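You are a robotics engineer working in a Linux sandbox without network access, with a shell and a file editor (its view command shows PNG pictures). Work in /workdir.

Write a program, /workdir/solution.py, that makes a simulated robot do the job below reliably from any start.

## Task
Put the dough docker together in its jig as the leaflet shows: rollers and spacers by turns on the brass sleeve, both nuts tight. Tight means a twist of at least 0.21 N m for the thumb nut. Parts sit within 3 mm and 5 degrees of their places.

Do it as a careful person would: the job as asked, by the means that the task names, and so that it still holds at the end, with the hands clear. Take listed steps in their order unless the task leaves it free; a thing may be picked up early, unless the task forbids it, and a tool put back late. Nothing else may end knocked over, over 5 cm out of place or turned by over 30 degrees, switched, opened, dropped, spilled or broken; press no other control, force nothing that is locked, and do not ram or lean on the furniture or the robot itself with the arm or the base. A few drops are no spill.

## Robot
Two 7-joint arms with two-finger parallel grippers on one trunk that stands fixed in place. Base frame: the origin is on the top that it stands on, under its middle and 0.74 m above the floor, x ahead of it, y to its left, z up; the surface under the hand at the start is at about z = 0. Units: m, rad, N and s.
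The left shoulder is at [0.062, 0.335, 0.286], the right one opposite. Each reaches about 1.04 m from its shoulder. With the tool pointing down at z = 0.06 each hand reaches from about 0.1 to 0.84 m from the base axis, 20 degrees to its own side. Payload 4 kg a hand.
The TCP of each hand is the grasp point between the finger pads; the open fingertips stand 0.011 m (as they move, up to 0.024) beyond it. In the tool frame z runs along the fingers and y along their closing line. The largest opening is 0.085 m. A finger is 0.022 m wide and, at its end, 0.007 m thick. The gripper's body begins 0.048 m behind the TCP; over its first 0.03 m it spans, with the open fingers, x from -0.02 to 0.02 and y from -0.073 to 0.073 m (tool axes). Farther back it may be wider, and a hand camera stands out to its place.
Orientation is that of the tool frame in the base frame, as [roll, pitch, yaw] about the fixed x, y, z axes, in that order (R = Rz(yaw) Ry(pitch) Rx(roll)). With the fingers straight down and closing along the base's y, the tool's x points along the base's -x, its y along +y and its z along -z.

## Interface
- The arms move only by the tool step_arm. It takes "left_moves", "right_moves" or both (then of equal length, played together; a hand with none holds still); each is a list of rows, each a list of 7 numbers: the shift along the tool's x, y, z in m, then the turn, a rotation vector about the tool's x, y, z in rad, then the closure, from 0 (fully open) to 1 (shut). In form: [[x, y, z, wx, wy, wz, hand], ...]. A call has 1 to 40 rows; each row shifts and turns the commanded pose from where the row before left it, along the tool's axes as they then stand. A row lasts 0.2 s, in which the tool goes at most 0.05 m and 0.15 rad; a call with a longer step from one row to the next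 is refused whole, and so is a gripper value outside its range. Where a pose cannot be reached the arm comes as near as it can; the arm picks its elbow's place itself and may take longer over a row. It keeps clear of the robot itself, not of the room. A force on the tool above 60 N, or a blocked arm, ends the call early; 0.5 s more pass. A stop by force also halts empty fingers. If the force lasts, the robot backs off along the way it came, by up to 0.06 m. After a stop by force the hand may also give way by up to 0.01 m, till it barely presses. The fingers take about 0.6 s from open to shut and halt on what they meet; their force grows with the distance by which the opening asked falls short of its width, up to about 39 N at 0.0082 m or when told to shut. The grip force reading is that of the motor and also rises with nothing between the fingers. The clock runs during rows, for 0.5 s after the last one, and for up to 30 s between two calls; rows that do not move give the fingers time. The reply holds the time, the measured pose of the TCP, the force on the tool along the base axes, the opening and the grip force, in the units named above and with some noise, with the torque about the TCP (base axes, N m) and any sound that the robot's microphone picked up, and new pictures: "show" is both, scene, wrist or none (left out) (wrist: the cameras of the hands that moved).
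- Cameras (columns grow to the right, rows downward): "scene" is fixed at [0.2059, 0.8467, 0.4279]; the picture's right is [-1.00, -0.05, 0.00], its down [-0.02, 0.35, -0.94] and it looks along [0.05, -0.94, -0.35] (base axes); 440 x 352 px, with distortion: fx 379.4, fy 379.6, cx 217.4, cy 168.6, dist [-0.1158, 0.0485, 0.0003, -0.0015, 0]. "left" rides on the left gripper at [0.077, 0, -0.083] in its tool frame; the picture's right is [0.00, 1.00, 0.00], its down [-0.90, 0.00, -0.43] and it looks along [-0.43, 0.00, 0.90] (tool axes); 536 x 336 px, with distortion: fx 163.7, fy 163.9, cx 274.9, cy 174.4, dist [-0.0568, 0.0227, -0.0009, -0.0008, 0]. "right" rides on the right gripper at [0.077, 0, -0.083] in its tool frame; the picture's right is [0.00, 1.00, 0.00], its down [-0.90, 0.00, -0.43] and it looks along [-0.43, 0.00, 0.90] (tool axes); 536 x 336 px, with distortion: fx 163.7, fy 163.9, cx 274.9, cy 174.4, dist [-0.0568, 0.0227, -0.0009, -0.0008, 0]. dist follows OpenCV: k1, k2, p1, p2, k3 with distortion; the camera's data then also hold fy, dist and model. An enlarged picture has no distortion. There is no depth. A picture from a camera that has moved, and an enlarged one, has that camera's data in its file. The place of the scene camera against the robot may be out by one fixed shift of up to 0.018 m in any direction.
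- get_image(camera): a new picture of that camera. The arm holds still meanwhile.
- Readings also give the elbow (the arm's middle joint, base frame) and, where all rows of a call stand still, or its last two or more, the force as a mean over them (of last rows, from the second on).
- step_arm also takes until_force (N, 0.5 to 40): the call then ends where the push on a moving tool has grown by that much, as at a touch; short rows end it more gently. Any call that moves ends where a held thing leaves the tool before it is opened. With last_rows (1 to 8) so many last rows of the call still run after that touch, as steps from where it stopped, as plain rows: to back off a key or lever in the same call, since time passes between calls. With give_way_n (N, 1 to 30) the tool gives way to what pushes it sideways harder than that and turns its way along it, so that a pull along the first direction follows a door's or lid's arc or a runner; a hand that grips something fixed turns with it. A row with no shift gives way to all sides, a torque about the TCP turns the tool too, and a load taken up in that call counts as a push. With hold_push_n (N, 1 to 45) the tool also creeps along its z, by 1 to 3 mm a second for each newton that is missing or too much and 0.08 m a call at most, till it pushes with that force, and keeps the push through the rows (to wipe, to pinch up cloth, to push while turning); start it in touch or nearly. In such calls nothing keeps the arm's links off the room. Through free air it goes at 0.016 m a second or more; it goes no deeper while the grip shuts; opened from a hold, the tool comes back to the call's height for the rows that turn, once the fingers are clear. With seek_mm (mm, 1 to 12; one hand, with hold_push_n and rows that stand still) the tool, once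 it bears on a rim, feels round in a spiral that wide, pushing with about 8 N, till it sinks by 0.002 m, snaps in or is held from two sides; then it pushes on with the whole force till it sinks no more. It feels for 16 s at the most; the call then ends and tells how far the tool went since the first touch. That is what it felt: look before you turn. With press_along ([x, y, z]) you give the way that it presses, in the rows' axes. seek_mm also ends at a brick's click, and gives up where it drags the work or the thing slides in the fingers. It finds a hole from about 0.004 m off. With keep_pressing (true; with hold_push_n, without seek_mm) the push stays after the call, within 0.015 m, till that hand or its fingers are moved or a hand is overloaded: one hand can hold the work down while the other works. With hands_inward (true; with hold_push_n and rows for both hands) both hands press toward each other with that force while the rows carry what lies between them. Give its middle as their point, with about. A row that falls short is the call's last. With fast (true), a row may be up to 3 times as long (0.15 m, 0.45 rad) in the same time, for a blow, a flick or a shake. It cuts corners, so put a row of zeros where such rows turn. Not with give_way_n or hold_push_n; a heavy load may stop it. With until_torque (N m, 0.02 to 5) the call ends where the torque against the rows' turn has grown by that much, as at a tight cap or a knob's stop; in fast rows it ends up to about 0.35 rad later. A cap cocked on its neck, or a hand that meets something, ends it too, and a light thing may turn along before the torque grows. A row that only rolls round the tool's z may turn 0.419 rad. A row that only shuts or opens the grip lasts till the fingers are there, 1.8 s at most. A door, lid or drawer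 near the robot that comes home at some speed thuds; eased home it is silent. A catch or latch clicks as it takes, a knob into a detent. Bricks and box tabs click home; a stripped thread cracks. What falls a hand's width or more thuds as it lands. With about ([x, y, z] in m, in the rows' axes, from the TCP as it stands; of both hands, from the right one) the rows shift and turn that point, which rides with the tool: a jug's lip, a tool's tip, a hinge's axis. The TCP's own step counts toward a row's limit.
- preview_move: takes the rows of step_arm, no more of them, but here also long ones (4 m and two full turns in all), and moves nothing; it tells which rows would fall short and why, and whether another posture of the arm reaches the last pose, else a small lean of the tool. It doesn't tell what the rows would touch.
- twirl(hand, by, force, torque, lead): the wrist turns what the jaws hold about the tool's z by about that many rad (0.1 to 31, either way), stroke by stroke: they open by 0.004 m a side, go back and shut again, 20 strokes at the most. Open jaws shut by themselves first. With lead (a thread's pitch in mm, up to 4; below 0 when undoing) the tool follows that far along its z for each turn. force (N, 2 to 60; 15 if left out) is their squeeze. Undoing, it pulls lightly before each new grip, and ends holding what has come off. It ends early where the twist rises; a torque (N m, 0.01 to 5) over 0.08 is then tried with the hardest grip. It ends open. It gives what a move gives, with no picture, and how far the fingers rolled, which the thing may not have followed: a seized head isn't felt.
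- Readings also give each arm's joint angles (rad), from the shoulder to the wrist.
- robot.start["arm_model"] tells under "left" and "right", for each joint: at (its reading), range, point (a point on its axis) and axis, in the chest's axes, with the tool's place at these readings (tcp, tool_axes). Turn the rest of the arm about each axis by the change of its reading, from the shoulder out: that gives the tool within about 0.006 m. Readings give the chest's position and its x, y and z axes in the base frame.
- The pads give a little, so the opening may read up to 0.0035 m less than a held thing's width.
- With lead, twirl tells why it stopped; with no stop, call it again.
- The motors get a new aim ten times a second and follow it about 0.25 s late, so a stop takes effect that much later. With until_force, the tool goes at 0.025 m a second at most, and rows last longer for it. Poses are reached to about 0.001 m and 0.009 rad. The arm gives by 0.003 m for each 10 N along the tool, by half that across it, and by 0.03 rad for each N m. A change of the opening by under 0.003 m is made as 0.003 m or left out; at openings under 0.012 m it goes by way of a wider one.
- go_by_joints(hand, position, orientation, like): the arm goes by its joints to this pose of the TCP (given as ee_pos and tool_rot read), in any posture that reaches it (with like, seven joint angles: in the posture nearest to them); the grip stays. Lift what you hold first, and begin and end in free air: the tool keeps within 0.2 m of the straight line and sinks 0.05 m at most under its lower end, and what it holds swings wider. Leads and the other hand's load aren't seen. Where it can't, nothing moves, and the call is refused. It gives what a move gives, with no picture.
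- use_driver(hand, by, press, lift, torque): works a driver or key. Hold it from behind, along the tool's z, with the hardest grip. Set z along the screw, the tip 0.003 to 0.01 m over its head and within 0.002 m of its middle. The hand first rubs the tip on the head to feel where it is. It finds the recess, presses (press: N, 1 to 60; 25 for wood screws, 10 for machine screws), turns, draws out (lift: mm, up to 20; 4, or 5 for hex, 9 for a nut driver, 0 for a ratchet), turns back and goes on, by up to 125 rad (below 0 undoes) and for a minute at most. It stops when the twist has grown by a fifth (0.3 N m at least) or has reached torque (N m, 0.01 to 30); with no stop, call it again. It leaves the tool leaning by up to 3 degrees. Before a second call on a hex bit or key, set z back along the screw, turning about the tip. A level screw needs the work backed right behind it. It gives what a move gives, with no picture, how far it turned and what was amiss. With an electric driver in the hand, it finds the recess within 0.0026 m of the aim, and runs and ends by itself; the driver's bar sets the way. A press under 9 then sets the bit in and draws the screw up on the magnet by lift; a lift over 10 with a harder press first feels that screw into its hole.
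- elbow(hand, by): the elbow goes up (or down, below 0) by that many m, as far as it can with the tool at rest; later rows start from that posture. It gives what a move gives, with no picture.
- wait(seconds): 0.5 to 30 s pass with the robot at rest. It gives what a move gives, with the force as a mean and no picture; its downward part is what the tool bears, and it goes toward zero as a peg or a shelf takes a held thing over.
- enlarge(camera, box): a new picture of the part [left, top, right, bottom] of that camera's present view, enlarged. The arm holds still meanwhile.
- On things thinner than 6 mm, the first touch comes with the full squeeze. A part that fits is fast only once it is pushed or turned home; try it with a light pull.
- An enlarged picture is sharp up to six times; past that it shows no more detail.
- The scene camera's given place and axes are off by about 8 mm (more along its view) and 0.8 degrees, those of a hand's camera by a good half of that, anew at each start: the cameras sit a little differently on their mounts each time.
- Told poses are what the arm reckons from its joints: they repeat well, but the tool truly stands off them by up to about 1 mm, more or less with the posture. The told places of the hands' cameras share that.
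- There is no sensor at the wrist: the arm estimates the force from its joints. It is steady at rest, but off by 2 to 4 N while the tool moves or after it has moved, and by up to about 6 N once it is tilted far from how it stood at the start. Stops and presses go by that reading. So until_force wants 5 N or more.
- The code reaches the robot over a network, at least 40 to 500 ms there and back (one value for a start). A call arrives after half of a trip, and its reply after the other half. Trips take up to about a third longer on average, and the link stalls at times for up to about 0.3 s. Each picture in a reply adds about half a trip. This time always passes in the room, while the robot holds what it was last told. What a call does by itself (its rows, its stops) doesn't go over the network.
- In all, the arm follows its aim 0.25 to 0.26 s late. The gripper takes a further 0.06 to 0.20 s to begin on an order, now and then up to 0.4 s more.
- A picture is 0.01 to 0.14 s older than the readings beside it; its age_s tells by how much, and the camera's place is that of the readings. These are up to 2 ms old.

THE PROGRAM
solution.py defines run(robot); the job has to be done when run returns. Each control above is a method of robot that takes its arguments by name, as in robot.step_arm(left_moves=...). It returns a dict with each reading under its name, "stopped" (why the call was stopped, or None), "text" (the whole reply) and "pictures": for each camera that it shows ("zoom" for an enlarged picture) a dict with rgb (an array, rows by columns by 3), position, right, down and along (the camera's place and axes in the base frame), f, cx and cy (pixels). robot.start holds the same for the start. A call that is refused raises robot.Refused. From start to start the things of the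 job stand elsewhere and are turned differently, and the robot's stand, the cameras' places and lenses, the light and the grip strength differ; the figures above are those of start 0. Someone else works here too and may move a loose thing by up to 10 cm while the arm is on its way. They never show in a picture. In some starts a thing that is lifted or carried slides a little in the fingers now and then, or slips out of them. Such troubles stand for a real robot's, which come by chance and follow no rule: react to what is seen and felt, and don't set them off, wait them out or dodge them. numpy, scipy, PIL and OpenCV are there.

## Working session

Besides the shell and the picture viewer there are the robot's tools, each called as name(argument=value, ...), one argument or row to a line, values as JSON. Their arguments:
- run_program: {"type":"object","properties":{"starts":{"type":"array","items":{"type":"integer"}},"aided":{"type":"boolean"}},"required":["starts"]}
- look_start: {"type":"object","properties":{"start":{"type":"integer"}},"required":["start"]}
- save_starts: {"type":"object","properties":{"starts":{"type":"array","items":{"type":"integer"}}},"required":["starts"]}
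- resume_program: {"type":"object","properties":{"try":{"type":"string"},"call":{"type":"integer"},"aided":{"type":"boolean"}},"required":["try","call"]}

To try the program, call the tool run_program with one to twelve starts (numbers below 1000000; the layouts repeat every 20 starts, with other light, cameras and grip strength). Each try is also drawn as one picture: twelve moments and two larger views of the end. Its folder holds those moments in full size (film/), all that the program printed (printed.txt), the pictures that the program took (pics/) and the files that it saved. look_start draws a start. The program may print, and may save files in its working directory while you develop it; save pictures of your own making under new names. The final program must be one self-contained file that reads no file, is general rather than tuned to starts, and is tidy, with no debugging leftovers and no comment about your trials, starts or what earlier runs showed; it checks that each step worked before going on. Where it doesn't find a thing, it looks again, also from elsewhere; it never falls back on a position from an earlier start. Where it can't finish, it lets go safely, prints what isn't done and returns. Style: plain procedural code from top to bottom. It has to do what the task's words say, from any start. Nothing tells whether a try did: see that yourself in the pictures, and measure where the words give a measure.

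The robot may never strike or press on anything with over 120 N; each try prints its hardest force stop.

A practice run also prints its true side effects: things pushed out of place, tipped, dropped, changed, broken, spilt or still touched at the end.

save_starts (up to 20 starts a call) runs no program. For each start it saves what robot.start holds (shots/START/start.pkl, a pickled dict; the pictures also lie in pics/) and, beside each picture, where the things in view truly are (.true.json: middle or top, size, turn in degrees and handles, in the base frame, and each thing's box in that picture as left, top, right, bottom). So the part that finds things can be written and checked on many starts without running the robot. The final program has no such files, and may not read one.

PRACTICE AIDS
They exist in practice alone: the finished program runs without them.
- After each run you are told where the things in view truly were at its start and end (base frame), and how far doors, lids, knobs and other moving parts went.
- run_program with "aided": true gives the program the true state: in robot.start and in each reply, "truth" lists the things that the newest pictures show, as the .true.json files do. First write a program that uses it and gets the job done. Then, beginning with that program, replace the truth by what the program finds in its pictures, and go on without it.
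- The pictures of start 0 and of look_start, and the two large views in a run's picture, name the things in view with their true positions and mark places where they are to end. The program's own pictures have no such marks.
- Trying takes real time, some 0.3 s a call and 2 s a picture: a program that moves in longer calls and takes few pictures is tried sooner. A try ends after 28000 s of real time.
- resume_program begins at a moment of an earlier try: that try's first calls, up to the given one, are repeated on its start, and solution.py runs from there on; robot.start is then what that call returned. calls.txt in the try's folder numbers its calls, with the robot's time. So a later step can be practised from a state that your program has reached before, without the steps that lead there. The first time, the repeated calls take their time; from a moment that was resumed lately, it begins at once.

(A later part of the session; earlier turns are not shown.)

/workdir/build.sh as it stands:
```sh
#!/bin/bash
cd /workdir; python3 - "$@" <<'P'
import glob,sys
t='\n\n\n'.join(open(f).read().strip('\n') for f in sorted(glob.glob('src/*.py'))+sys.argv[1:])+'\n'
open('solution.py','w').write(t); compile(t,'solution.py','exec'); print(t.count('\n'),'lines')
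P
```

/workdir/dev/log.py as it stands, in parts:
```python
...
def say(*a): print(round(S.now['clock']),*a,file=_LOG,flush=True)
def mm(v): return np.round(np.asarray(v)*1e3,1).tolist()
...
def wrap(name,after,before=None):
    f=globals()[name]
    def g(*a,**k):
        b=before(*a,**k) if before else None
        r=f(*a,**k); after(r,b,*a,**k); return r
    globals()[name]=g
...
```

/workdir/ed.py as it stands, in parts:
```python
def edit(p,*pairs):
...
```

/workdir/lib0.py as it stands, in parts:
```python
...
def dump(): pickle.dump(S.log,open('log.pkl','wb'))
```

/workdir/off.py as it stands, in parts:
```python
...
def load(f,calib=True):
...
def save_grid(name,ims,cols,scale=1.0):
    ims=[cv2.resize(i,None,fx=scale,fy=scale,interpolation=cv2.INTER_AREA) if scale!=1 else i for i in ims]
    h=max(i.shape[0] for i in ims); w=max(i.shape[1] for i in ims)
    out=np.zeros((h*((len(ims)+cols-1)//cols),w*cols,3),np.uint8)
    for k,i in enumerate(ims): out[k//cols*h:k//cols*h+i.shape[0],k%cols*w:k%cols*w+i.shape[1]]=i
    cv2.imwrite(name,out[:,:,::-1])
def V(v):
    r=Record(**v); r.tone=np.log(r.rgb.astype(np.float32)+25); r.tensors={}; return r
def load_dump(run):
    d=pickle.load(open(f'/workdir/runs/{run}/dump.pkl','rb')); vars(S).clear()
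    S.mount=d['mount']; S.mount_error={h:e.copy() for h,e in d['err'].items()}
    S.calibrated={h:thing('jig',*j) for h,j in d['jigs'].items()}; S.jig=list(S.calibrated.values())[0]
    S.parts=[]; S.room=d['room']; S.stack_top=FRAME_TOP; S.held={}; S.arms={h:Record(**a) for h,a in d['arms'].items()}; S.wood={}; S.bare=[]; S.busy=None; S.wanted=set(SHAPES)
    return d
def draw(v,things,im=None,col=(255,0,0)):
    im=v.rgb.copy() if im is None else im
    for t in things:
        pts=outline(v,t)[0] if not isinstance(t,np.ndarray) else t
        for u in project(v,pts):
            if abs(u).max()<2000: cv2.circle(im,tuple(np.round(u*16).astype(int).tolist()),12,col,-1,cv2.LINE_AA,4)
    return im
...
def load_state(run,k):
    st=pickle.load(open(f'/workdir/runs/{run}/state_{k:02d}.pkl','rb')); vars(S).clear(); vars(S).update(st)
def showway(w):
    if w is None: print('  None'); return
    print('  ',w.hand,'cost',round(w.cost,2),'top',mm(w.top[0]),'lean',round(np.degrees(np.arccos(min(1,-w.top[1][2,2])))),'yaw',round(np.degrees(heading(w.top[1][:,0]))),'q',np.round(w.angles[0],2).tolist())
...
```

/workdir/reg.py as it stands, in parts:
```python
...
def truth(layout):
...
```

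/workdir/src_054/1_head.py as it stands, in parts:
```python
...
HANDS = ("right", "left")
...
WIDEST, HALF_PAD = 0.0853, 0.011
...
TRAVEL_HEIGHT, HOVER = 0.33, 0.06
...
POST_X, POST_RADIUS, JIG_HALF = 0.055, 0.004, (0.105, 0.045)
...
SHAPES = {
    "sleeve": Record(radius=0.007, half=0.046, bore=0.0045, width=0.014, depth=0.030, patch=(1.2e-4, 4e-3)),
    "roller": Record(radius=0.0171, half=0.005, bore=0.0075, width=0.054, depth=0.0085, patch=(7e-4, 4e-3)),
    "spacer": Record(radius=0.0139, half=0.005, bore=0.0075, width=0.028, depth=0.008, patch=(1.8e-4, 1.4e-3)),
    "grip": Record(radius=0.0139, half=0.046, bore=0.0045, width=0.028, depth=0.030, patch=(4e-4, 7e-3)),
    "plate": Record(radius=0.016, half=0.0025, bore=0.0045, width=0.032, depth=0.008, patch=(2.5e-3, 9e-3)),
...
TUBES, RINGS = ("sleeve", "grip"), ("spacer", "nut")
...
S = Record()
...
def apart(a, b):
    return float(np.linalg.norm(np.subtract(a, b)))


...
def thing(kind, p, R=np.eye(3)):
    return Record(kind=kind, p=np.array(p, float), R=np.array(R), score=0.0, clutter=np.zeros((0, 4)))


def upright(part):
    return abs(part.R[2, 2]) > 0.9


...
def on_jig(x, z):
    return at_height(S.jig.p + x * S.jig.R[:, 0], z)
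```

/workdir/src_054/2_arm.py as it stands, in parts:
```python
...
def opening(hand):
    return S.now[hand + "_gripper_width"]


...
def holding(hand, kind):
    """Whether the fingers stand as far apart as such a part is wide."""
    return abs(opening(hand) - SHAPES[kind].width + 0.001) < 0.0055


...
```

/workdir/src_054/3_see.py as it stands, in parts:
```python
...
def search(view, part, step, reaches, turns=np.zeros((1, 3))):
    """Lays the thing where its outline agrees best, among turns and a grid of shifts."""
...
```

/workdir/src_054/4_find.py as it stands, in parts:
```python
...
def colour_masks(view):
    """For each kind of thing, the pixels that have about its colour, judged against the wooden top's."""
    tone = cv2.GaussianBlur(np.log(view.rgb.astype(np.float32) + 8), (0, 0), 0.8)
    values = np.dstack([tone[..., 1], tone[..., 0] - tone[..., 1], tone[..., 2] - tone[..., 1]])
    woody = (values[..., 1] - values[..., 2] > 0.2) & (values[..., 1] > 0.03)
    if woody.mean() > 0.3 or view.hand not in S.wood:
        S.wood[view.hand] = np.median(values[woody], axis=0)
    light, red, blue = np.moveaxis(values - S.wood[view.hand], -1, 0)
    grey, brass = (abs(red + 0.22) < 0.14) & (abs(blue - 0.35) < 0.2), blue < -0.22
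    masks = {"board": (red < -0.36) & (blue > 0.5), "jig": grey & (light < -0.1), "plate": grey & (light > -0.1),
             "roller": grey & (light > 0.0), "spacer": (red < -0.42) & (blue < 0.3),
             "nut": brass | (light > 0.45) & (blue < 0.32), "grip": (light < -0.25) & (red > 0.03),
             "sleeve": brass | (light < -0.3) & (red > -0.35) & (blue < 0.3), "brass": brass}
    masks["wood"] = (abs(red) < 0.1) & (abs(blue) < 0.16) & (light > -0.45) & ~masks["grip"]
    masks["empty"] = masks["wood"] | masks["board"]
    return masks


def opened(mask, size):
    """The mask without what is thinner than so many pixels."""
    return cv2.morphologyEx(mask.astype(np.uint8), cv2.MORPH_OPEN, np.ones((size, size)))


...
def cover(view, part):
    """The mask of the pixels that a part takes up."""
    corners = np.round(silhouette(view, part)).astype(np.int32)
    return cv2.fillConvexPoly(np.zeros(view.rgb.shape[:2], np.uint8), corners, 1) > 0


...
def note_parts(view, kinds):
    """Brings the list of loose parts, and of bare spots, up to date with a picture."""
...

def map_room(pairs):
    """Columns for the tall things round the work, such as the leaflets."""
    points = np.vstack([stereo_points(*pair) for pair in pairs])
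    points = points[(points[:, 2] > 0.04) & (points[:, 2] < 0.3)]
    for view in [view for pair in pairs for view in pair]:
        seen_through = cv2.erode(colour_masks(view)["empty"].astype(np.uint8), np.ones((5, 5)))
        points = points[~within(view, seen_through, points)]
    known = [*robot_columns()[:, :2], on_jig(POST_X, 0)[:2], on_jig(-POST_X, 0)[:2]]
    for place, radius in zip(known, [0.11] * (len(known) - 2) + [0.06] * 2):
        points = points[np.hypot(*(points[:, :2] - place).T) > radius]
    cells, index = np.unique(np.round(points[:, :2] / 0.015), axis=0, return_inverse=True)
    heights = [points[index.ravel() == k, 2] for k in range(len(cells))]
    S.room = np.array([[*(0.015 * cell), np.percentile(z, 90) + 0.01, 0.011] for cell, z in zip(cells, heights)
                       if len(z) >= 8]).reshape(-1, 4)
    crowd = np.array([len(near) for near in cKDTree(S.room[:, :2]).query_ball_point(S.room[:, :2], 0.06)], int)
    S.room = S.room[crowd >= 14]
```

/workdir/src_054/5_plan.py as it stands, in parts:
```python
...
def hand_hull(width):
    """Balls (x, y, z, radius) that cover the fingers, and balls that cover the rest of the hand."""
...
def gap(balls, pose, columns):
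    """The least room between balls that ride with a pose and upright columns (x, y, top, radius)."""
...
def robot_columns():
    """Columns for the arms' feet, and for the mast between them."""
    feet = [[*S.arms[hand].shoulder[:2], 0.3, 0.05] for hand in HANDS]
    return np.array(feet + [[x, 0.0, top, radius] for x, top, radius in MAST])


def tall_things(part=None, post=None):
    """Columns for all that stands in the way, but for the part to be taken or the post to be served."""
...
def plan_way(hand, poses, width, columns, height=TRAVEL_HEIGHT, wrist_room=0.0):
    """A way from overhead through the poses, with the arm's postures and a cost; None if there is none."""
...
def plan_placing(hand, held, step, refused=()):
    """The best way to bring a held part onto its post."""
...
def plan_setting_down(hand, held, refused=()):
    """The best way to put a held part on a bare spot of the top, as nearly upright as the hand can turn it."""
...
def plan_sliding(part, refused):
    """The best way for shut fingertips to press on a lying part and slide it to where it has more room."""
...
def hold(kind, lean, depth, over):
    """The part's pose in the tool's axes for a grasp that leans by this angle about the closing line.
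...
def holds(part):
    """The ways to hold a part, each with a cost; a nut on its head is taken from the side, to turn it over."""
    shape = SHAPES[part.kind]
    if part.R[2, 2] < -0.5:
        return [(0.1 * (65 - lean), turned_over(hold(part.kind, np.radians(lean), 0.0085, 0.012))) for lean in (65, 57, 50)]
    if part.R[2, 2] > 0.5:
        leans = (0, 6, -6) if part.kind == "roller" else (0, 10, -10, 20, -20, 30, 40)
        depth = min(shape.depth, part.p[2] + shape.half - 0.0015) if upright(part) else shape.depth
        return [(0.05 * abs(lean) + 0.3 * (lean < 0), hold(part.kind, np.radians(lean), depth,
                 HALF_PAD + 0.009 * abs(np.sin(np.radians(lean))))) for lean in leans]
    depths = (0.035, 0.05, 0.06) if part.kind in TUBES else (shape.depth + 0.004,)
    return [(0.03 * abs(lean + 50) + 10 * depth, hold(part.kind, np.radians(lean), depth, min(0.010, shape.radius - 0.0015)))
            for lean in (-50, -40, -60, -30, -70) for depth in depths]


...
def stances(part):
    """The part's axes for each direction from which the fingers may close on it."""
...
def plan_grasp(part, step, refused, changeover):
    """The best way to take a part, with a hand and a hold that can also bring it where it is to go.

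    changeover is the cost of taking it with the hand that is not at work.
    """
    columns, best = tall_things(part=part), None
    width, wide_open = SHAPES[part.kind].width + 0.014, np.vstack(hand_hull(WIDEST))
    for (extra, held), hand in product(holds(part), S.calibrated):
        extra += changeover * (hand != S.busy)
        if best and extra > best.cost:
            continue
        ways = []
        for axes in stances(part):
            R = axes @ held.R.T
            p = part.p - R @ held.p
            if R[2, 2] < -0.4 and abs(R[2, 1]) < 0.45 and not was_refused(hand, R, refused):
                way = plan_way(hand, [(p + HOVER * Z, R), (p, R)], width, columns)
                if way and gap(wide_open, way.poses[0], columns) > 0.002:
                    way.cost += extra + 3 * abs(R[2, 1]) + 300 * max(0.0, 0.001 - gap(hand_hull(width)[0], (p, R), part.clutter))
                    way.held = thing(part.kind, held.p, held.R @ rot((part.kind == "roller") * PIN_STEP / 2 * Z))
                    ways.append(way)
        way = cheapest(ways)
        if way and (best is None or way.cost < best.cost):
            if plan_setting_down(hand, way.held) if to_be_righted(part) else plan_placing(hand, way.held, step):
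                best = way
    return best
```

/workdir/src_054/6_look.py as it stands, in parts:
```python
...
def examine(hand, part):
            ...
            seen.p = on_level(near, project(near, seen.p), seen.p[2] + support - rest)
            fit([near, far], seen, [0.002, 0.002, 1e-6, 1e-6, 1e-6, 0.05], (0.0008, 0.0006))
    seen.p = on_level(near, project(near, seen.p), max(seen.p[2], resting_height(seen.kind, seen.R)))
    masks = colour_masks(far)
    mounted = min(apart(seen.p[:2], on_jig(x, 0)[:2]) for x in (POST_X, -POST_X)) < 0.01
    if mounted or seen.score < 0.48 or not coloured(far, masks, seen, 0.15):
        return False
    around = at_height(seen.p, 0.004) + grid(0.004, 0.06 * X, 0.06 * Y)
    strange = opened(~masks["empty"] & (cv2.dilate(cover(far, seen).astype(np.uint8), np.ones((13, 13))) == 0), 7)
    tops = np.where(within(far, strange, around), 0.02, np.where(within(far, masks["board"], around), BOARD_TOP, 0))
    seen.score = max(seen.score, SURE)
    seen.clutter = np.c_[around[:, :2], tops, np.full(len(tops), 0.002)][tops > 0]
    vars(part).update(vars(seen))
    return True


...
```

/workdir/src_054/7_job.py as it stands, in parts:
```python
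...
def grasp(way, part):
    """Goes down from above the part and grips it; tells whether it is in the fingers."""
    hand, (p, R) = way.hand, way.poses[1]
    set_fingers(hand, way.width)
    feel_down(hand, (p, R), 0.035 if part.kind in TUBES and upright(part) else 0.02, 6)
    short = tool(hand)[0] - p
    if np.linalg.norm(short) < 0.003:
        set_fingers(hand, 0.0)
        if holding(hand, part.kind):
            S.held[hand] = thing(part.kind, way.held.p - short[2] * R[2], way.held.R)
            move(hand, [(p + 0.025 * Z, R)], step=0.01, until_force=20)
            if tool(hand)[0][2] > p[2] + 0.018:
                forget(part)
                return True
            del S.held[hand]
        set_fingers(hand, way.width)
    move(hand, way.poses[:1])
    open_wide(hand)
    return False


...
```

View /workdir/_m.png

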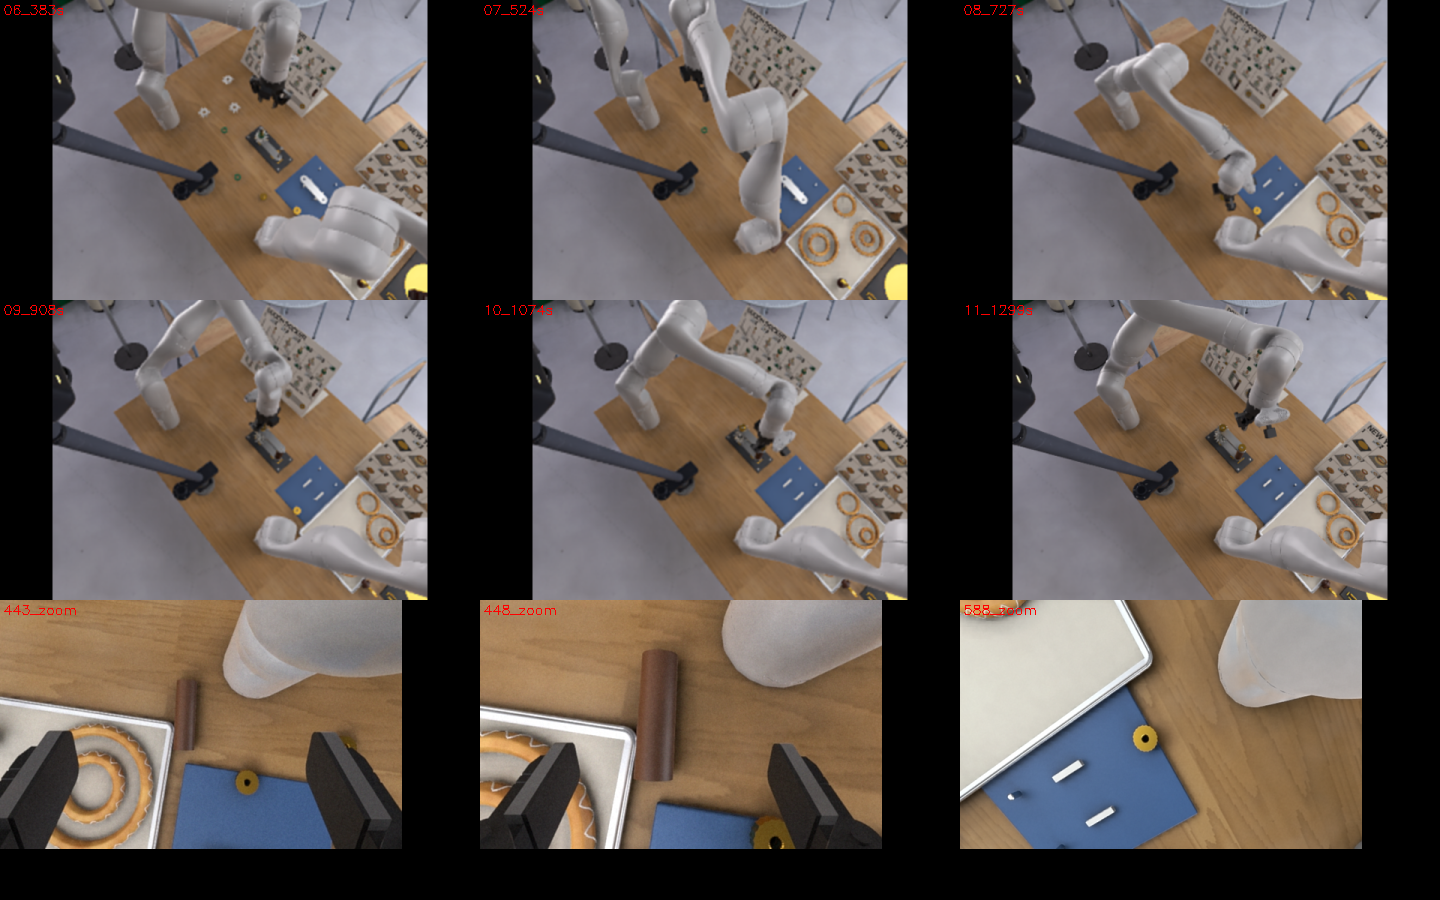

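```bash
cd /workdir; cat > dev/griponly.py <<'E'
_leaflet=leaflet
def leaflet(): return [s for s in _leaflet() if s.kind=='grip']
def _g(r,b,way,part):
    say('   grasp detail: held',mm(way.held.p),'tcp',mm(way.poses[1][0]),'clutter gap',mm(gap(hand_hull(way.width)[0],way.poses[1],part.clutter)),'force',S.now[way.hand+'_wrist_force'],'moment',S.now[way.hand+'_moment'])
    pickle.dump((part,way),open(f"grasp_{round(S.now['clock'])}.pkl",'wb'))
wrap('grasp',_g)
wrap('set_fingers',lambda r,b,hand,width: width==0 and say('    shut to',opening(hand),S.now[hand+'_grip_force'],S.now[hand+'_wrist_force'],'took',round(S.now['clock']-b,1)),lambda *a:S.now['clock'])
E
./build.sh dev/log.py dev/griponly.py
```

```text
1855 lines
```

run_program(
  starts=[265,245],
  aided=true,
)

```text
start 265: the program ran to its end; ended at 218 s after 118 calls; force stops 0; side effects: rc topper tipped; rc ring6 was pushed out of place; rc topper was pushed out of place; rc ring0 was pushed out of place; picture: runs/056_start265/film.png
truly, at the start (base frame, m): brass sleeve middle [0.406, -0.265, 0.054], turned -91.0 degrees; wooden grip middle [0.143, -0.418, 0.013], turned 96.0 degrees; pin roller middle [0.204, 0.258, 0.005], turned 168.0 degrees; pin roller middle [0.106, 0.073, 0.005], turned -69.0 degrees; pin roller middle [0.399, 0.329, 0.005], turned -149.0 degrees; pin roller middle [0.446, -0.001, 0.005], turned -60.0 degrees; pin roller middle [0.325, 0.19, 0.005], turned -46.0 degrees; green spacer middle [0.355, 0.07, 0.005], turned -149.0 degrees; green spacer middle [0.218, 0.13, 0.005], turned -128.0 degrees; green spacer middle [0.127, -0.07, 0.005], turned 113.0 degrees; green spacer middle [0.191, -0.047, 0.005], turned -139.0 degrees; side plate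 middle [0.326, -0.309, 0.021], turned -91.0 degrees; thumb nut middle [0.154, -0.2, 0.007], turned -63.0 degrees; thumb nut middle [0.216, -0.326, 0.015], turned -101.0 degrees; docker leaflet middle [0.619, 0.168, 0.133], turned -89.0 degrees; docker frame middle [0.31, -0.06, 0.069], turned -90.0 degrees
truly, at the end (base frame, m): brass sleeve middle [0.406, -0.265, 0.054], turned -91.0 degrees; wooden grip middle [0.31, -0.115, 0.063], turned 137.0 degrees; pin roller middle [0.204, 0.258, 0.005], turned 168.0 degrees; pin roller middle [0.106, 0.073, 0.005], turned -69.0 degrees; pin roller middle [0.399, 0.329, 0.005], turned -149.0 degrees; pin roller middle [0.446, -0.001, 0.005], turned -60.0 degrees; pin roller middle [0.325, 0.19, 0.005], turned -46.0 degrees; green spacer middle [0.355, 0.07, 0.005], turned -149.0 degrees; green spacer middle [0.218, 0.13, 0.005], turned -128.0 degrees; green spacer middle [0.127, -0.07, 0.005], turned 113.0 degrees; green spacer middle [0.191, -0.047, 0.005], turned -139.0 degrees; side plate middle [0.326, -0.309, 0.021], turned -91.0 degrees; thumb nut middle [0.154, -0.2, 0.007], turned -63.0 degrees; thumb nut middle [0.216, -0.326, 0.015], turned -101.0 degrees; docker frame middle [0.31, -0.061, 0.069], turned -90.0 degrees; blue parts board middle [0.326, -0.309, 0.015], turned -91.0 degrees

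start 245: the program ran to its end; ended at 239 s after 126 calls; force stops 0; side effects: none; picture: runs/056_start245/film.png
truly, at the start (base frame, m): brass sleeve middle [0.406, -0.265, 0.054], turned -91.0 degrees; wooden grip middle [0.143, -0.418, 0.013], turned 96.0 degrees; pin roller middle [0.204, 0.258, 0.005], turned 168.0 degrees; pin roller middle [0.106, 0.073, 0.005], turned -69.0 degrees; pin roller middle [0.399, 0.329, 0.005], turned -149.0 degrees; pin roller middle [0.446, -0.001, 0.005], turned -60.0 degrees; pin roller middle [0.325, 0.19, 0.005], turned -46.0 degrees; green spacer middle [0.355, 0.07, 0.005], turned -149.0 degrees; green spacer middle [0.218, 0.13, 0.005], turned -128.0 degrees; green spacer middle [0.127, -0.07, 0.005], turned 113.0 degrees; green spacer middle [0.191, -0.047, 0.005], turned -139.0 degrees; side plate middle [0.326, -0.309, 0.021], turned -91.0 degrees; thumb nut middle [0.154, -0.2, 0.007], turned -63.0 degrees; thumb nut middle [0.216, -0.326, 0.015], turned -101.0 degrees; almond ring middle [0.445, -0.492, 0.011], turned -90.0 degrees; blue parts board middle [0.326, -0.309, 0.015], turned -91.0 degrees
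truly, at the end (base frame, m): brass sleeve middle [0.406, -0.265, 0.054], turned -91.0 degrees; wooden grip middle [0.311, -0.114, 0.063], turned 122.0 degrees; pin roller middle [0.204, 0.258, 0.005], turned 168.0 degrees; pin roller middle [0.106, 0.073, 0.005], turned -69.0 degrees; pin roller middle [0.399, 0.329, 0.005], turned -149.0 degrees; pin roller middle [0.446, -0.001, 0.005], turned -60.0 degrees; pin roller middle [0.325, 0.19, 0.005], turned -46.0 degrees; green spacer middle [0.355, 0.07, 0.005], turned -149.0 degrees; green spacer middle [0.218, 0.13, 0.005], turned -128.0 degrees; green spacer middle [0.127, -0.07, 0.005], turned 113.0 degrees; green spacer middle [0.191, -0.047, 0.005], turned -139.0 degrees; side plate middle [0.326, -0.309, 0.021], turned -91.0 degrees; thumb nut middle [0.154, -0.2, 0.007], turned -63.0 degrees; thumb nut middle [0.216, -0.326, 0.015], turned -101.0 degrees; docker frame middle [0.31, -0.06, 0.069], turned -90.0 degrees; blue parts board middle [0.326, -0.309, 0.015], turned -91.0 degrees
```

```bash
cd /workdir; cp solution_054.py solution.py; for s in 265 245; do tail -n +6 runs/056_start$s/log.txt | cut -c1-300; done
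```

```text
126 parts grip[141, -404, 20]T:0.67 nut[217, -327, 15]:0.93 nut[153, -198, 12]:0.88 nut[251, -518, 14]T:0.60 plate[325, -310, 21]:0.92 roller[444, 2, 8]:0.81 roller[399, 329, 8]:0.80 roller[327, 188, 8]:0.83 roller[205, 259, 8]:0.75 roller[108, 73, 7]:0.81 sleeve[405, -266, 51]:0.93 spacer[356, 70, 
126 STEP 0 grip at 126.3
165 examine right grip True [142.6, -417.9, 14.7] moved [0.8, 0.6, 1.3] tilt 89 0.78 clutter 157
178     shut to 0.0296 42.6 [2.3, -2.5, 2.0] took 6.0
180   grasp True lean 39 cost 2.9 w 0.0296 42.7
180    grasp detail: held [16.8, 0.0, 34.7] tcp [177.3, -414.3, 31.0] clutter gap -4.7 force [-1.4, -1.1, -3.7] moment [-0.07, -0.05, -0.43]
187   in hand [1.0, -0.6, 2.1] [0.4, 6.4, -0.5] stay/slid 0.78 0.88 w 0.0268
187   post [-0.3, 0.4] [0.77]
192     down to 105.6 off [0.3, -0.3] skew [0.1, 0.1, -1.5]
196   in hand [0.2, 0.1, 0.0] [-0.0, -0.1, 0.0] stay/slid 0.79 0.79 w 0.0268
196   post [0.0, -0.3] [0.85]
204     down to 17.9 off [0.3, -0.3] skew [0.3, -0.0, -1.6]
215   on post grip 0.6 0.69
218 END cpu 19
122 parts grip[143, -419, 14]T:0.64 nut[216, -329, 14]:0.86 nut[153, -200, 12]:0.87 plate[325, -310, 21]:0.91 roller[446, -1, 7]:0.74 roller[399, 329, 7]:0.77 roller[325, 188, 8]:0.78 roller[204, 259, 7]:0.74 roller[107, 72, 6]:0.74 sleeve[406, -267, 50]:0.92 spacer[355, 69, 7]:0.92 spacer[218, 130,
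122 STEP 0 grip at 121.6
188   noted new [('grip', [142.7, -419.1, 14.8], 0.68)] gone []
200 examine right grip True [142.7, -418.0, 16.2] moved [0.1, 0.6, 2.4] tilt 87 0.68 clutter 190
208     shut to 0.0288 41.5 [2.1, -2.3, -0.1] took 1.6
209   grasp True lean 37 cost 2.51 w 0.0284 41.8
209    grasp detail: held [16.8, 0.0, 34.7] tcp [176.8, -414.6, 33.8] clutter gap -3.9 force [1.7, 1.2, -1.2] moment [-0.19, 0.31, 0.12]
217   in hand [0.8, 2.1, 2.6] [-0.0, -0.1, 0.0] stay/slid 0.57 0.49 w 0.0284
217   post [0.1, 0.1] [0.83]
225     down to 17.3 off [0.5, -1.2] skew [-0.2, -0.3, -1.2]
236   on post grip -0.6 0.67
239 END cpu 26
```

```bash
cd /workdir; python3 - <<'E'
import glob,re,collections,numpy as np
D=collections.defaultdict(list)
for f in sorted(glob.glob('runs/0[234][123]_*/log.txt')):
    kind=None
    for l in open(f):
        m=re.search(r'examine \w+ (\w+) True .* tilt (\d+)',l)
        if m: kind=m.group(1); tilt=int(m.group(2))
        m=re.search(r'grasp True lean (\d+) cost ([\d.]+) w ([\d.]+) ([\d.]+)',l)
        if m and kind: D[kind+('' if tilt<20 else 'T')].append((float(m.group(3))*1e3,float(m.group(4)),float(m.group(2)),f[5:17]))
for k,v in D.items():
    w=np.array([x[0] for x in v]); print(k,len(v),np.percentile(w,[0,5,25,50,75,95,100]).round(1))
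    if k in('gripT',): print(v)
E
```

```text
sleeve 47 [12.7 12.8 13.3 13.5 13.8 14.1 14.1]
roller 212 [54.7 54.7 54.7 54.8 54.9 54.9 54.9]
spacer 174 [26.5 26.7 27.2 27.6 27.9 28.1 28.2]
grip 26 [26.6 26.7 27.4 27.6 27.8 28.1 28.1]
plate 36 [13.6 31.8 31.9 32.  32.  32.1 32.1]
nut 65 [ 0.  27.5 28.1 29.2 29.6 30.  30.1]
gripT 7 [27.5 27.6 27.8 28.  28.  28.1 28.1]
[(28.1, 33.6, 2.8, '022_start65/'), (28.0, 25.1, 1.33, '022_start66/'), (27.5, 25.8, 0.88, '022_start73/'), (28.0, 31.0, 0.78, '032_start108'), (28.0, 41.7, 2.9, '033_start125'), (28.1, 25.6, 0.85, '041_start206'), (27.7, 43.8, 0.9, '041_start213')]
nutT 7 [27.5 27.5 27.7 28.1 29.  29.7 29.7]
sleeveT 2 [12.9 12.9 13.  13.1 13.2 13.3 13.3]
spacerT 6 [26.6 26.8 27.2 27.4 27.6 27.9 28. ]
```

```bash
cd /workdir; cat > _a.py <<'E'
from off import *
import off
ims=[]
for s in (265,245):
    run=f'056_start{s}'
    load_state(run,0); d=pickle.load(open(f'runs/{run}/dump.pkl','rb'))
    part,way=pickle.load(open(glob.glob(f'runs/{run}/grasp_*.pkl')[0],'rb'))
    far=V(d['examine'][-1][0][1])
    im=draw(far,[part]); im=draw(far,[np.c_[part.clutter[:,:2],np.full(len(part.clutter),0.004)]],im,(0,255,0))
    f=hand_hull(way.width)[0]; im=draw(far,[way.poses[1][0]+f[:,:3]@way.poses[1][1].T],im,(0,0,255))
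    ims.append(im)
    print(mm(part.p),part.R[:,2].round(2))
    w=plan_sliding(part,[]); showway(w); print(w and mm(w.poses[2][0]-w.poses[1][0]))
save_grid('_m.png',ims,2,1.2)
E
python3 _a.py
```

```text
[142.6, -417.9, 14.7] [0.99 0.1  0.02]
   right cost 0.4 top [142.6, -422.9, 330.0] lean 34 yaw -90 q [-1.27, -0.02, -0.0, 1.99, -0.17, 1.75, -0.28]
[-28.6, -28.0, 0.0]
[142.7, -418.0, 16.2] [0.99 0.1  0.05]
   right cost 0.47 top [147.3, -420.0, 330.0] lean 34 yaw -23 q [-0.56, 0.01, -0.0, 1.96, 0.1, 1.77, 0.16]
[-28.4, -28.2, 0.0]
```

View /workdir/_m.png

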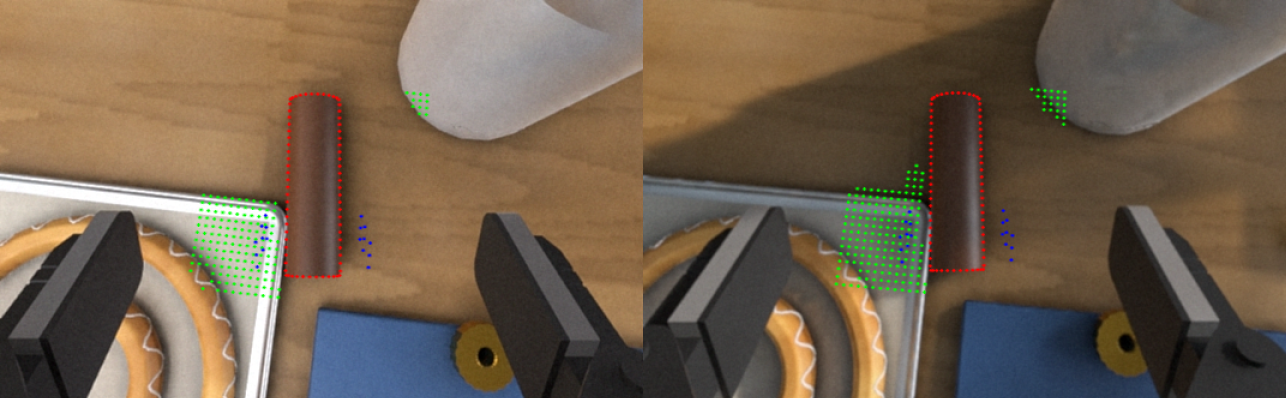

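```bash
cd /workdir; cat > _a.py <<'E'
from off import *
for s in (265,245):
    run=f'056_start{s}'
    load_state(run,0)
    part,way=pickle.load(open(glob.glob(f'runs/{run}/grasp_*.pkl')[0],'rb'))
    S.parts=[p for p in S.parts if p.kind!='grip']+[part]
    S.busy='right'
    step=[x for x in leaflet() if x.kind=='grip'][0]
    columns=tall_things(part=part); width=0.042
    for depth,lean in product((0.06,0.07,0.08,0.088),(-30,-40,-50,-60,-70,-90)):
      held=hold('grip',np.radians(lean),depth,0.010)
      for hand in HANDS:
        res=[]
        for axes in stances(part):
            R=axes@held.R.T; p=part.p-R@held.p
            if R[2,2]<-0.4 and abs(R[2,1])<0.45:
                w=plan_way(hand,[(p+HOVER*Z,R),(p,R)],width,columns)
                if w and gap(np.vstack(hand_hull(WIDEST)),w.poses[0],columns)>0.002: res.append((round(gap(hand_hull(width)[0],(p,R),part.clutter)*1e3,1),round(w.cost,2),round(R[2,1],2),round(R[0,2],2)))
        if res:
            best=sorted(res,reverse=True)[:3]
            print(s,depth,lean,hand,[tuple(map(float,b)) for b in best],'place',bool(plan_placing(hand,held,step)),'down',(lambda w: w and round(np.degrees(w.place[2])))(plan_setting_down(hand,held)) if best[0][0]>-1 else '')
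E
python3 _a.py
```

```text
265 0.06 -30 right [(-3.2, 2.37, -0.26, -0.84), (-5.2, 1.78, 0.0, -0.85), (-6.4, 1.83, 0.26, -0.87)] place True down 
265 0.06 -40 right [(-1.7, 2.09, -0.26, -0.73), (-5.3, 1.5, 0.0, -0.75), (-6.4, 1.57, 0.26, -0.77)] place True down 
265 0.06 -50 right [(-0.5, 1.99, -0.26, -0.61), (-5.8, 1.25, 0.0, -0.63), (-6.6, 1.34, 0.26, -0.65)] place True down 0
265 0.06 -50 left [(-0.5, 2.55, -0.26, -0.61)] place True down 0
265 0.06 -60 right [(-5.8, 1.12, 0.26, -0.51)] place True down 
265 0.07 -30 right [(0.4, 2.36, -0.26, -0.84), (-5.1, 1.79, 0.0, -0.85), (-5.8, 1.84, 0.26, -0.87)] place True down 0
265 0.07 -40 right [(0.8, 2.09, -0.26, -0.73), (-2.0, 1.51, 0.0, -0.75), (-6.3, 1.59, 0.26, -0.77)] place True down 0
265 0.07 -50 right [(1.0, 2.48, -0.26, -0.61), (0.7, 1.25, 0.0, -0.63), (-5.5, 1.36, 0.26, -0.65)] place True down 0
265 0.07 -60 right [(-3.4, 1.16, 0.26, -0.51)] place True down 
265 0.08 -30 right [(3.9, 1.8, 0.0, -0.85), (0.2, 2.35, -0.26, -0.84), (0.2, 1.86, 0.26, -0.87)] place True down 0
265 0.08 -40 right [(4.5, 1.52, 0.0, -0.75), (0.6, 2.1, -0.26, -0.73), (0.6, 1.61, 0.26, -0.77)] place True down 0
265 0.08 -50 right [(6.5, 1.34, 0.0, -0.63), (0.8, 3.27, -0.26, -0.61), (0.8, 1.38, 0.26, -0.65)] place True down 0
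265 0.08 -60 right [(0.8, 1.34, 0.26, -0.51)] place True down 90
265 0.088 -30 right [(6.3, 1.81, 0.0, -0.85), (0.1, 2.34, -0.26, -0.84), (0.1, 1.88, 0.26, -0.87)] place True down 0
265 0.088 -40 right [(6.7, 1.53, 0.0, -0.75), (0.5, 2.13, -0.26, -0.73), (0.5, 1.63, 0.26, -0.77)] place True down 0
265 0.088 -50 right [(6.9, 1.62, 0.0, -0.63), (0.7, 1.39, 0.26, -0.65)] place True down 90
265 0.088 -60 right [(0.7, 1.48, 0.26, -0.51)] place True down 90
245 0.06 -30 right [(-3.4, 1.66, -0.26, -0.82), (-4.8, 2.28, 0.0, -0.83), (-6.3, 2.37, 0.26, -0.85)] place True down 
245 0.06 -40 right [(-4.7, 1.4, -0.26, -0.71), (-5.1, 1.99, 0.0, -0.73), (-6.5, 2.11, 0.26, -0.75)] place True down 
245 0.06 -50 right [(-3.7, 1.74, -0.26, -0.58), (-5.1, 1.71, 0.0, -0.6), (-6.0, 1.87, 0.26, -0.62)] place True down 
245 0.06 -60 right [(-5.8, 1.65, 0.26, -0.48)] place True down 
245 0.07 -30 right [(-3.8, 1.67, -0.26, -0.82), (-4.8, 2.3, 0.0, -0.83), (-5.8, 2.4, 0.26, -0.85)] place True down 
245 0.07 -40 right [(-3.2, 1.43, -0.26, -0.71), (-4.8, 2.01, 0.0, -0.73), (-6.2, 2.14, 0.26, -0.75)] place True down 
245 0.07 -50 right [(-4.3, 2.24, -0.26, -0.58), (-4.5, 1.79, 0.0, -0.6), (-5.6, 1.9, 0.26, -0.62)] place True down 
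245 0.07 -60 right [(-5.2, 1.83, 0.26, -0.48)] place True down 
245 0.08 -30 right [(-2.1, 1.67, -0.26, -0.82), (-4.1, 2.32, 0.0, -0.83), (-7.6, 2.43, 0.26, -0.85)] place True down 
245 0.08 -40 right [(-0.9, 1.45, -0.26, -0.71), (-3.7, 2.03, 0.0, -0.73), (-7.4, 2.17, 0.26, -0.75)] place True down 0
245 0.08 -50 right [(-3.9, 2.04, 0.0, -0.6), (-5.5, 1.93, 0.26, -0.62)] place True down 
245 0.08 -60 right [(-4.0, 2.02, 0.26, -0.48)] place True down 
245 0.088 -30 right [(0.7, 1.67, -0.26, -0.82), (-3.5, 2.34, 0.0, -0.83), (-4.3, 2.46, 0.26, -0.85)] place True down 0
245 0.088 -40 right [(1.2, 1.7, -0.26, -0.71), (-0.8, 2.05, 0.0, -0.73), (-4.1, 2.2, 0.26, -0.75)] place True down 0
245 0.088 -50 right [(1.8, 1.96, 0.0, -0.6), (-2.9, 1.96, 0.26, -0.62)] place True down 90
245 0.088 -60 right [(-0.6, 2.17, 0.26, -0.48)] place True down 90
```

```bash
cd /workdir; cat > _e.py <<'E'
from ed import edit
edit('src/4_find.py',
("""    known = [*robot_columns()[:, :2], on_jig(POST_X, 0)[:2], on_jig(-POST_X, 0)[:2]]
    for place, radius in zip(known, [0.11] * (len(known) - 2) + [0.06] * 2):
        points = points[np.hypot(*(points[:, :2] - place).T) > radius]
""","""    known = [(column, 0.11) for column in robot_columns()] + [(on_jig(x, 0), 0.06) for x in (POST_X, -POST_X)]
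    for place, radius in known + [(part.p, 0.04) for part in S.parts]:
        points = points[np.hypot(*(points[:, :2] - place[:2]).T) > radius]
"""),
("""    crowd = np.array([len(near) for near in cKDTree(S.room[:, :2]).query_ball_point(S.room[:, :2], 0.06)], int)
    S.room = S.room[crowd >= 14]
""","""    for least in (14, 7):
        S.room = S.room[cKDTree(S.room[:, :2]).query_ball_point(S.room[:, :2], 0.06, return_length=True) >= least]


def take_stock(tiles, pairs):
    \"\"\"Maps the room and lists the loose parts; the standing tubes come first, so as not to count as room.\"\"\"
    S.room = np.zeros((0, 4))
    for view in tiles:
        note_parts(view, TUBES)
    S.parts = [part for part in S.parts if upright(part) and part.score > 0.8]
    map_room(pairs)
    for view in tiles:
        note_parts(view, SHAPES)
"""))
edit('src/6_look.py',
("""    map_room(pairs)
    for view in tiles:
        note_parts(view, SHAPES)
""","""    take_stock(tiles, pairs)
"""))
E
python3 _e.py; python3 -c "
from scipy.spatial import cKDTree; import numpy as np
a=np.zeros((0,4)); print(a[cKDTree(a[:,:2]).query_ball_point(a[:,:2],0.06,return_length=True)>=3].shape)"
cat > reg2.py <<'E'
from reg import *
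import off
R=[r.split('/')[1] for r in sorted(glob.glob('runs/022*')+glob.glob('runs/033*')+glob.glob('runs/041*')+glob.glob('runs/05[56]*')) if os.path.exists(r+'/dump.pkl')]
for run in R[int(sys.argv[1])::2]:
    d=load_dump(run); T=truth(int(run.split('start')[1])%20); t0=time.process_time()
    if 'ntiles' not in d: continue
    tiles=[V(t) for t in d['tiles'][:d['ntiles']]]; pairs=[[V(v) for v in p] for p in d['pairs']]
    S.room=np.zeros((0,4))
    for v in tiles: note_parts(v,TUBES)
    real=lambda o: any(o.kind==k and apart(o.p[:2],p[:2])<0.02 for k,p in T)
    tubes=[round(o.score,2) for o in S.parts if real(o) and upright(o)]; false=max([round(o.score,2) for o in S.parts if not real(o) and upright(o)],default=0); t1=time.process_time()-t0
    S.parts=[part for part in S.parts if upright(part) and part.score>0.8]
    map_room(pairs)
    for v in tiles: note_parts(v,SHAPES)
    close=[(k,round(np.hypot(*(S.room[:,:2]-p[:2]).T).min()*1e3)) for k,p in T if np.hypot(*(S.room[:,:2]-p[:2]).T).min()<0.04]
    miss=[f"{k}{np.round(p[:2]*1e3).astype(int).tolist()}" for k,p in T if not any(o.kind==k and apart(o.p[:2],p[:2])<0.02 for o in S.parts)]
    extra=[f"{o.kind}:{o.score:.2f}" for o in S.parts if not real(o) and o.score>0.61]
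    print(run[:3],run[9:],'room',len(d['room']),len(S.room),tubes,'false',false,f'{t1:.0f}s',close or '','MISS '+' '.join(miss) if miss else '','EXTRA '+' '.join(extra) if extra else '',flush=True)
E
(OMP_NUM_THREADS=1 python3 reg2.py 0 > _r0.txt 2>&1 &  OMP_NUM_THREADS=1 python3 reg2.py 1 > _r1.txt 2>&1; wait); cat _r0.txt _r1.txt
```

```text
(0, 4)
022 61 room 435 425 [0.85, 0.7] false 0 4s   
022 64 room 525 477 [0.85, 0.78] false 0 4s  MISS roller[101, -44] 
022 66 room 507 499 [0.86] false 0 5s   
022 70 room 515 502 [0.93] false 0 4s  MISS grip[601, -169] 
022 74 room 530 521 [0.92, 0.8] false 0 5s   
022 76 room 522 484 [0.9, 0.77] false 0.58 6s   
033 120 room 554 545 [0.91, 0.85] false 0 5s   
033 122 room 566 554 [0.84, 0.93] false 0 5s   
033 125 room 512 490 [0.92] false 0 4s   
033 129 room 541 532 [0.92, 0.92] false 0 6s   
033 132 room 551 540 [0.93, 0.76] false 0 5s   
033 138 room 577 565 [0.75, 0.93] false 0 5s   
041 200 room 529 529 [0.93, 0.92] false 0.54 5s   
041 203 room 507 507 [0.9, 0.93] false 0 5s  MISS plate[341, -302] 
041 206 room 553 553 [0.92] false 0 5s   
041 210 room 436 436 [0.9] false 0 5s  MISS grip[601, -169] EXTRA grip:0.84 grip:0.62
041 214 room 524 524 [0.92, 0.86] false 0.59 5s   EXTRA grip:0.77
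041 216 room 523 523 [0.93, 0.91] false 0 5s   
055 265 room 504 502 [0.93] false 0 5s  MISS plate[326, -309] 
056 245 room 527 527 [0.92] false 0 6s   
022 63 room 515 502 [0.88, 0.93] false 0 4s   
022 65 room 494 480 [0.91] false 0 4s   
022 67 room 436 428 [0.91, 0.62] false 0 5s   
022 73 room 462 444 [0.89] false 0.56 6s  MISS grip[250, -496] 
Traceback (most recent call last):
  File "/workdir/reg2.py", line 5, in <module>
    d=load_dump(run); T=truth(int(run.split('start')[1])%20); t0=time.process_time()
  File "/workdir/off.py", line 31, in load_dump
    S.calibrated={h:thing('jig',*j) for h,j in d['jigs'].items()}; S.jig=list(S.calibrated.values())[0]
                                                                         ~~~~~~~~~~~~~~~~~~~~~~~~~~~^^^
IndexError: list index out of range
```

```bash
cd /workdir; sed -i 's/if upright(part) and part.score > 0.8\]/if upright(part) and part.score >= SURE]/' src/4_find.py; sed -i 's/part.score>0.8\]/part.score>=SURE]/; s/^for run in R\[int(sys.argv\[1\])::2\]:/for run in [r for r in R[1::2] if r>"022_start75"][int(sys.argv[1])::2]:/' reg2.py
(OMP_NUM_THREADS=1 python3 reg2.py 0 > _r0.txt 2>&1 &  OMP_NUM_THREADS=1 python3 reg2.py 1 > _r1.txt 2>&1; wait); cat _r0.txt _r1.txt; grep -h "parts grip\|grip" runs/041_start210/log.txt runs/022_start70/log.txt | cut -c1-200
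```

```text
022 77 room 534 527 [0.84, 0.93] false 0 4s  MISS roller[205, 364] 
033 124 room 415 364 [0.88, 0.82] false 0 3s  MISS roller[101, -44] 
033 131 room 541 529 [0.84, 0.92] false 0 5s   
033 139 room 555 547 [0.9, 0.91] false 0 4s   EXTRA nut:0.87 nut:0.81
041 204 room 501 457 [0.89, 0.81] false 0 2s  MISS roller[101, -44] 
041 213 room 539 539 [0.93] false 0 5s  MISS grip[250, -496] EXTRA grip:0.68
041 217 room 557 555 [0.9, 0.93] false 0 5s   
056 265 room 506 506 [0.93] false 0 4s   
033 121 room 548 537 [0.91, 0.75] false 0 3s  MISS plate[389, -355] 
033 128 room 537 518 [0.91, 0.91] false 0 6s   
033 135 room 563 535 [0.92, 0.92] false 0 3s   
041 202 room 525 525 [0.79, 0.91] false 0.59 3s   
041 207 room 536 536 [0.92, 0.9] false 0 5s   
041 215 room 519 512 [0.93, 0.92] false 0 5s   
055 275 room 528 526 [0.92, 0.91] false 0 6s   
139 parts grip[310, -184, 22]T:0.84 grip[318, -407, 20]T:0.62 nut[232, -185, 10]:0.86 nut[164, -238, 12]:0.85 plate[318, -294, 21]:0.93 roller[419, 114, 9]:0.77 roller[328, 178, 8]:0.85 roller[306, 29
713 STEP 10 grip at 713.4
738 examine left grip False [296.7, -179.7, 30.7] moved [-13.4, 4.8, 8.3] tilt 89 0.56 clutter 0
738   TAKE FAILED grip
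862   noted new [('grip', [602.1, -167.7, 44.8], 0.76)] gone []
874 examine right grip True [600.8, -168.3, 46.0] moved [0.1, -0.9, -1.9] tilt 0 0.8 clutter 1
905   on post grip 0.3 0.71
718 STEP 10 grip at 718.1
795   noted new [('grip', [601.8, -167.6, 46.6], 0.93)] gone []
811 examine left grip True [601.3, -168.5, 46.0] moved [-0.5, -0.9, -0.6] tilt 0 0.77 clutter 0
849   on post grip 0.2 0.74
```

```bash
cd /workdir; cat > _a.py <<'E'
import off
from off import *
src=open('src/4_find.py').read()
one=src.replace('for least in (14, 7):','for least in (14,):'); g=dict(vars(off)); exec(one,g)
for run in ('041_start204','033_start124','022_start76','055_start275','041_start210','041_start214'):
    d=load_dump(run); pairs=[[V(v) for v in p] for p in d['pairs']]
    g['map_room'](pairs); a=S.room.copy(); map_room(pairs); b=S.room
    print(run,len(d['room']),len(a),len(b),[mm(c[:3]) for c in a if not (abs(b-c).sum(1)<1e-9).any()])
E
python3 _a.py
cat > _b.py <<'E'
from off import *
for s in (245,):
    run=f'056_start{s}'
    load_state(run,0); d=pickle.load(open(f'runs/{run}/dump.pkl','rb'))
    far=V(d['examine'][-1][0][1]); m=colour_masks(far)
    tone = cv2.GaussianBlur(np.log(far.rgb.astype(np.float32) + 8), (0, 0), 0.8)
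    values = np.dstack([tone[..., 1], tone[..., 0] - tone[..., 1], tone[..., 2] - tone[..., 1]])-S.wood[far.hand]
    for px in ((228,142),(225,150),(232,155),(215,140),(150,100),(260,150),(260,100),(200,200),(100,250)):
        print(px,values[px[1],px[0]].round(2),m['empty'][px[1],px[0]],m['grip'][px[1],px[0]])
E
python3 _b.py
```

```text
041_start204 501 462 457 [[840.0, 645.0, 54.3], [840.0, 660.0, 55.4], [840.0, 675.0, 55.1], [855.0, 660.0, 55.5], [855.0, 675.0, 55.4]]
033_start124 415 364 364 []
022_start76 522 486 484 [[270.0, -645.0, 53.7], [285.0, -645.0, 52.0]]
055_start275 528 528 526 [[750.0, 60.0, 117.7], [750.0, 75.0, 112.6]]
041_start210 436 436 436 []
041_start214 524 524 524 []
(228, 142) [-0.58  0.    0.03] False False
(225, 150) [-0.52 -0.04  0.04] False False
(232, 155) [-0.68  0.01  0.02] False False
(215, 140) [-0.33 -0.03  0.05] True False
(150, 100) [-0.19 -0.03 -0.01] True False
(260, 150) [-0.57  0.07  0.16] False True
(260, 100) [-0.55  0.05  0.14] False True
(200, 200) [ 0.25 -0.22  0.28] False False
(100, 250) [-0.16 -0.19  0.33] False False
```

```bash
cd /workdir; cat > _e.py <<'E'
from ed import edit
edit('src/4_find.py',
("""    masks["empty"] = masks["wood"] | masks["board"]
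""","""    masks["empty"] = masks["wood"] | masks["board"]
    masks["shade"] = (abs(red) < 0.06) & (abs(blue) < 0.09) & (light < 0.0)
"""))
edit('src/6_look.py',
("""    strange = opened(~masks["empty"] & (cv2.dilate(cover(far, seen).astype(np.uint8), np.ones((13, 13))) == 0), 7)
""","""    itself = cv2.dilate(cover(far, seen).astype(np.uint8), np.ones((13, 13))) > 0
    strange = opened(~(masks["empty"] | masks["shade"] | itself), 7)
"""))
edit('src/5_plan.py',
("""    return [(0.03 * abs(lean + 50) + 10 * depth, hold(part.kind, np.radians(lean), depth, min(0.010, shape.radius - 0.0015)))
            for lean in (-50, -40, -60, -30, -70) for depth in depths]
""","""    by_far_end = [(-40, 0.08)] if part.kind in TUBES else []
    return [(0.03 * abs(lean + 50) + 10 * depth, hold(part.kind, np.radians(lean), depth, min(0.010, shape.radius - 0.0015)))
            for lean, depth in [*product((-50, -40, -60, -30, -70), depths), *by_far_end]]
"""),
("""                    way.cost += extra + 3 * abs(R[2, 1]) + 300 * max(0.0, 0.001 - gap(hand_hull(width)[0], (p, R), part.clutter))
""","""                    crowded = max(0.0, 0.001 - gap(hand_hull(width)[0], (p, R), part.clutter))
                    way.cost += extra + 3 * abs(R[2, 1]) + (1000 if part.kind in TUBES else 300) * crowded
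"""))
edit('src/7_job.py',
('''"""Goes down from above the part and grips it; tells whether it is in the fingers."""''',
 '''"""Goes down from above the part and grips it; tells whether it, and nothing else, is in the fingers."""'''),
("""        if holding(hand, part.kind):
            S.held[hand] = thing(""","""        if holding(hand, part.kind) and opening(hand) < SHAPES[part.kind].width + 0.0012:
            S.held[hand] = thing("""))
E
python3 _e.py; ./build.sh dev/log.py dev/griponly.py
```

```text
1868 lines
```

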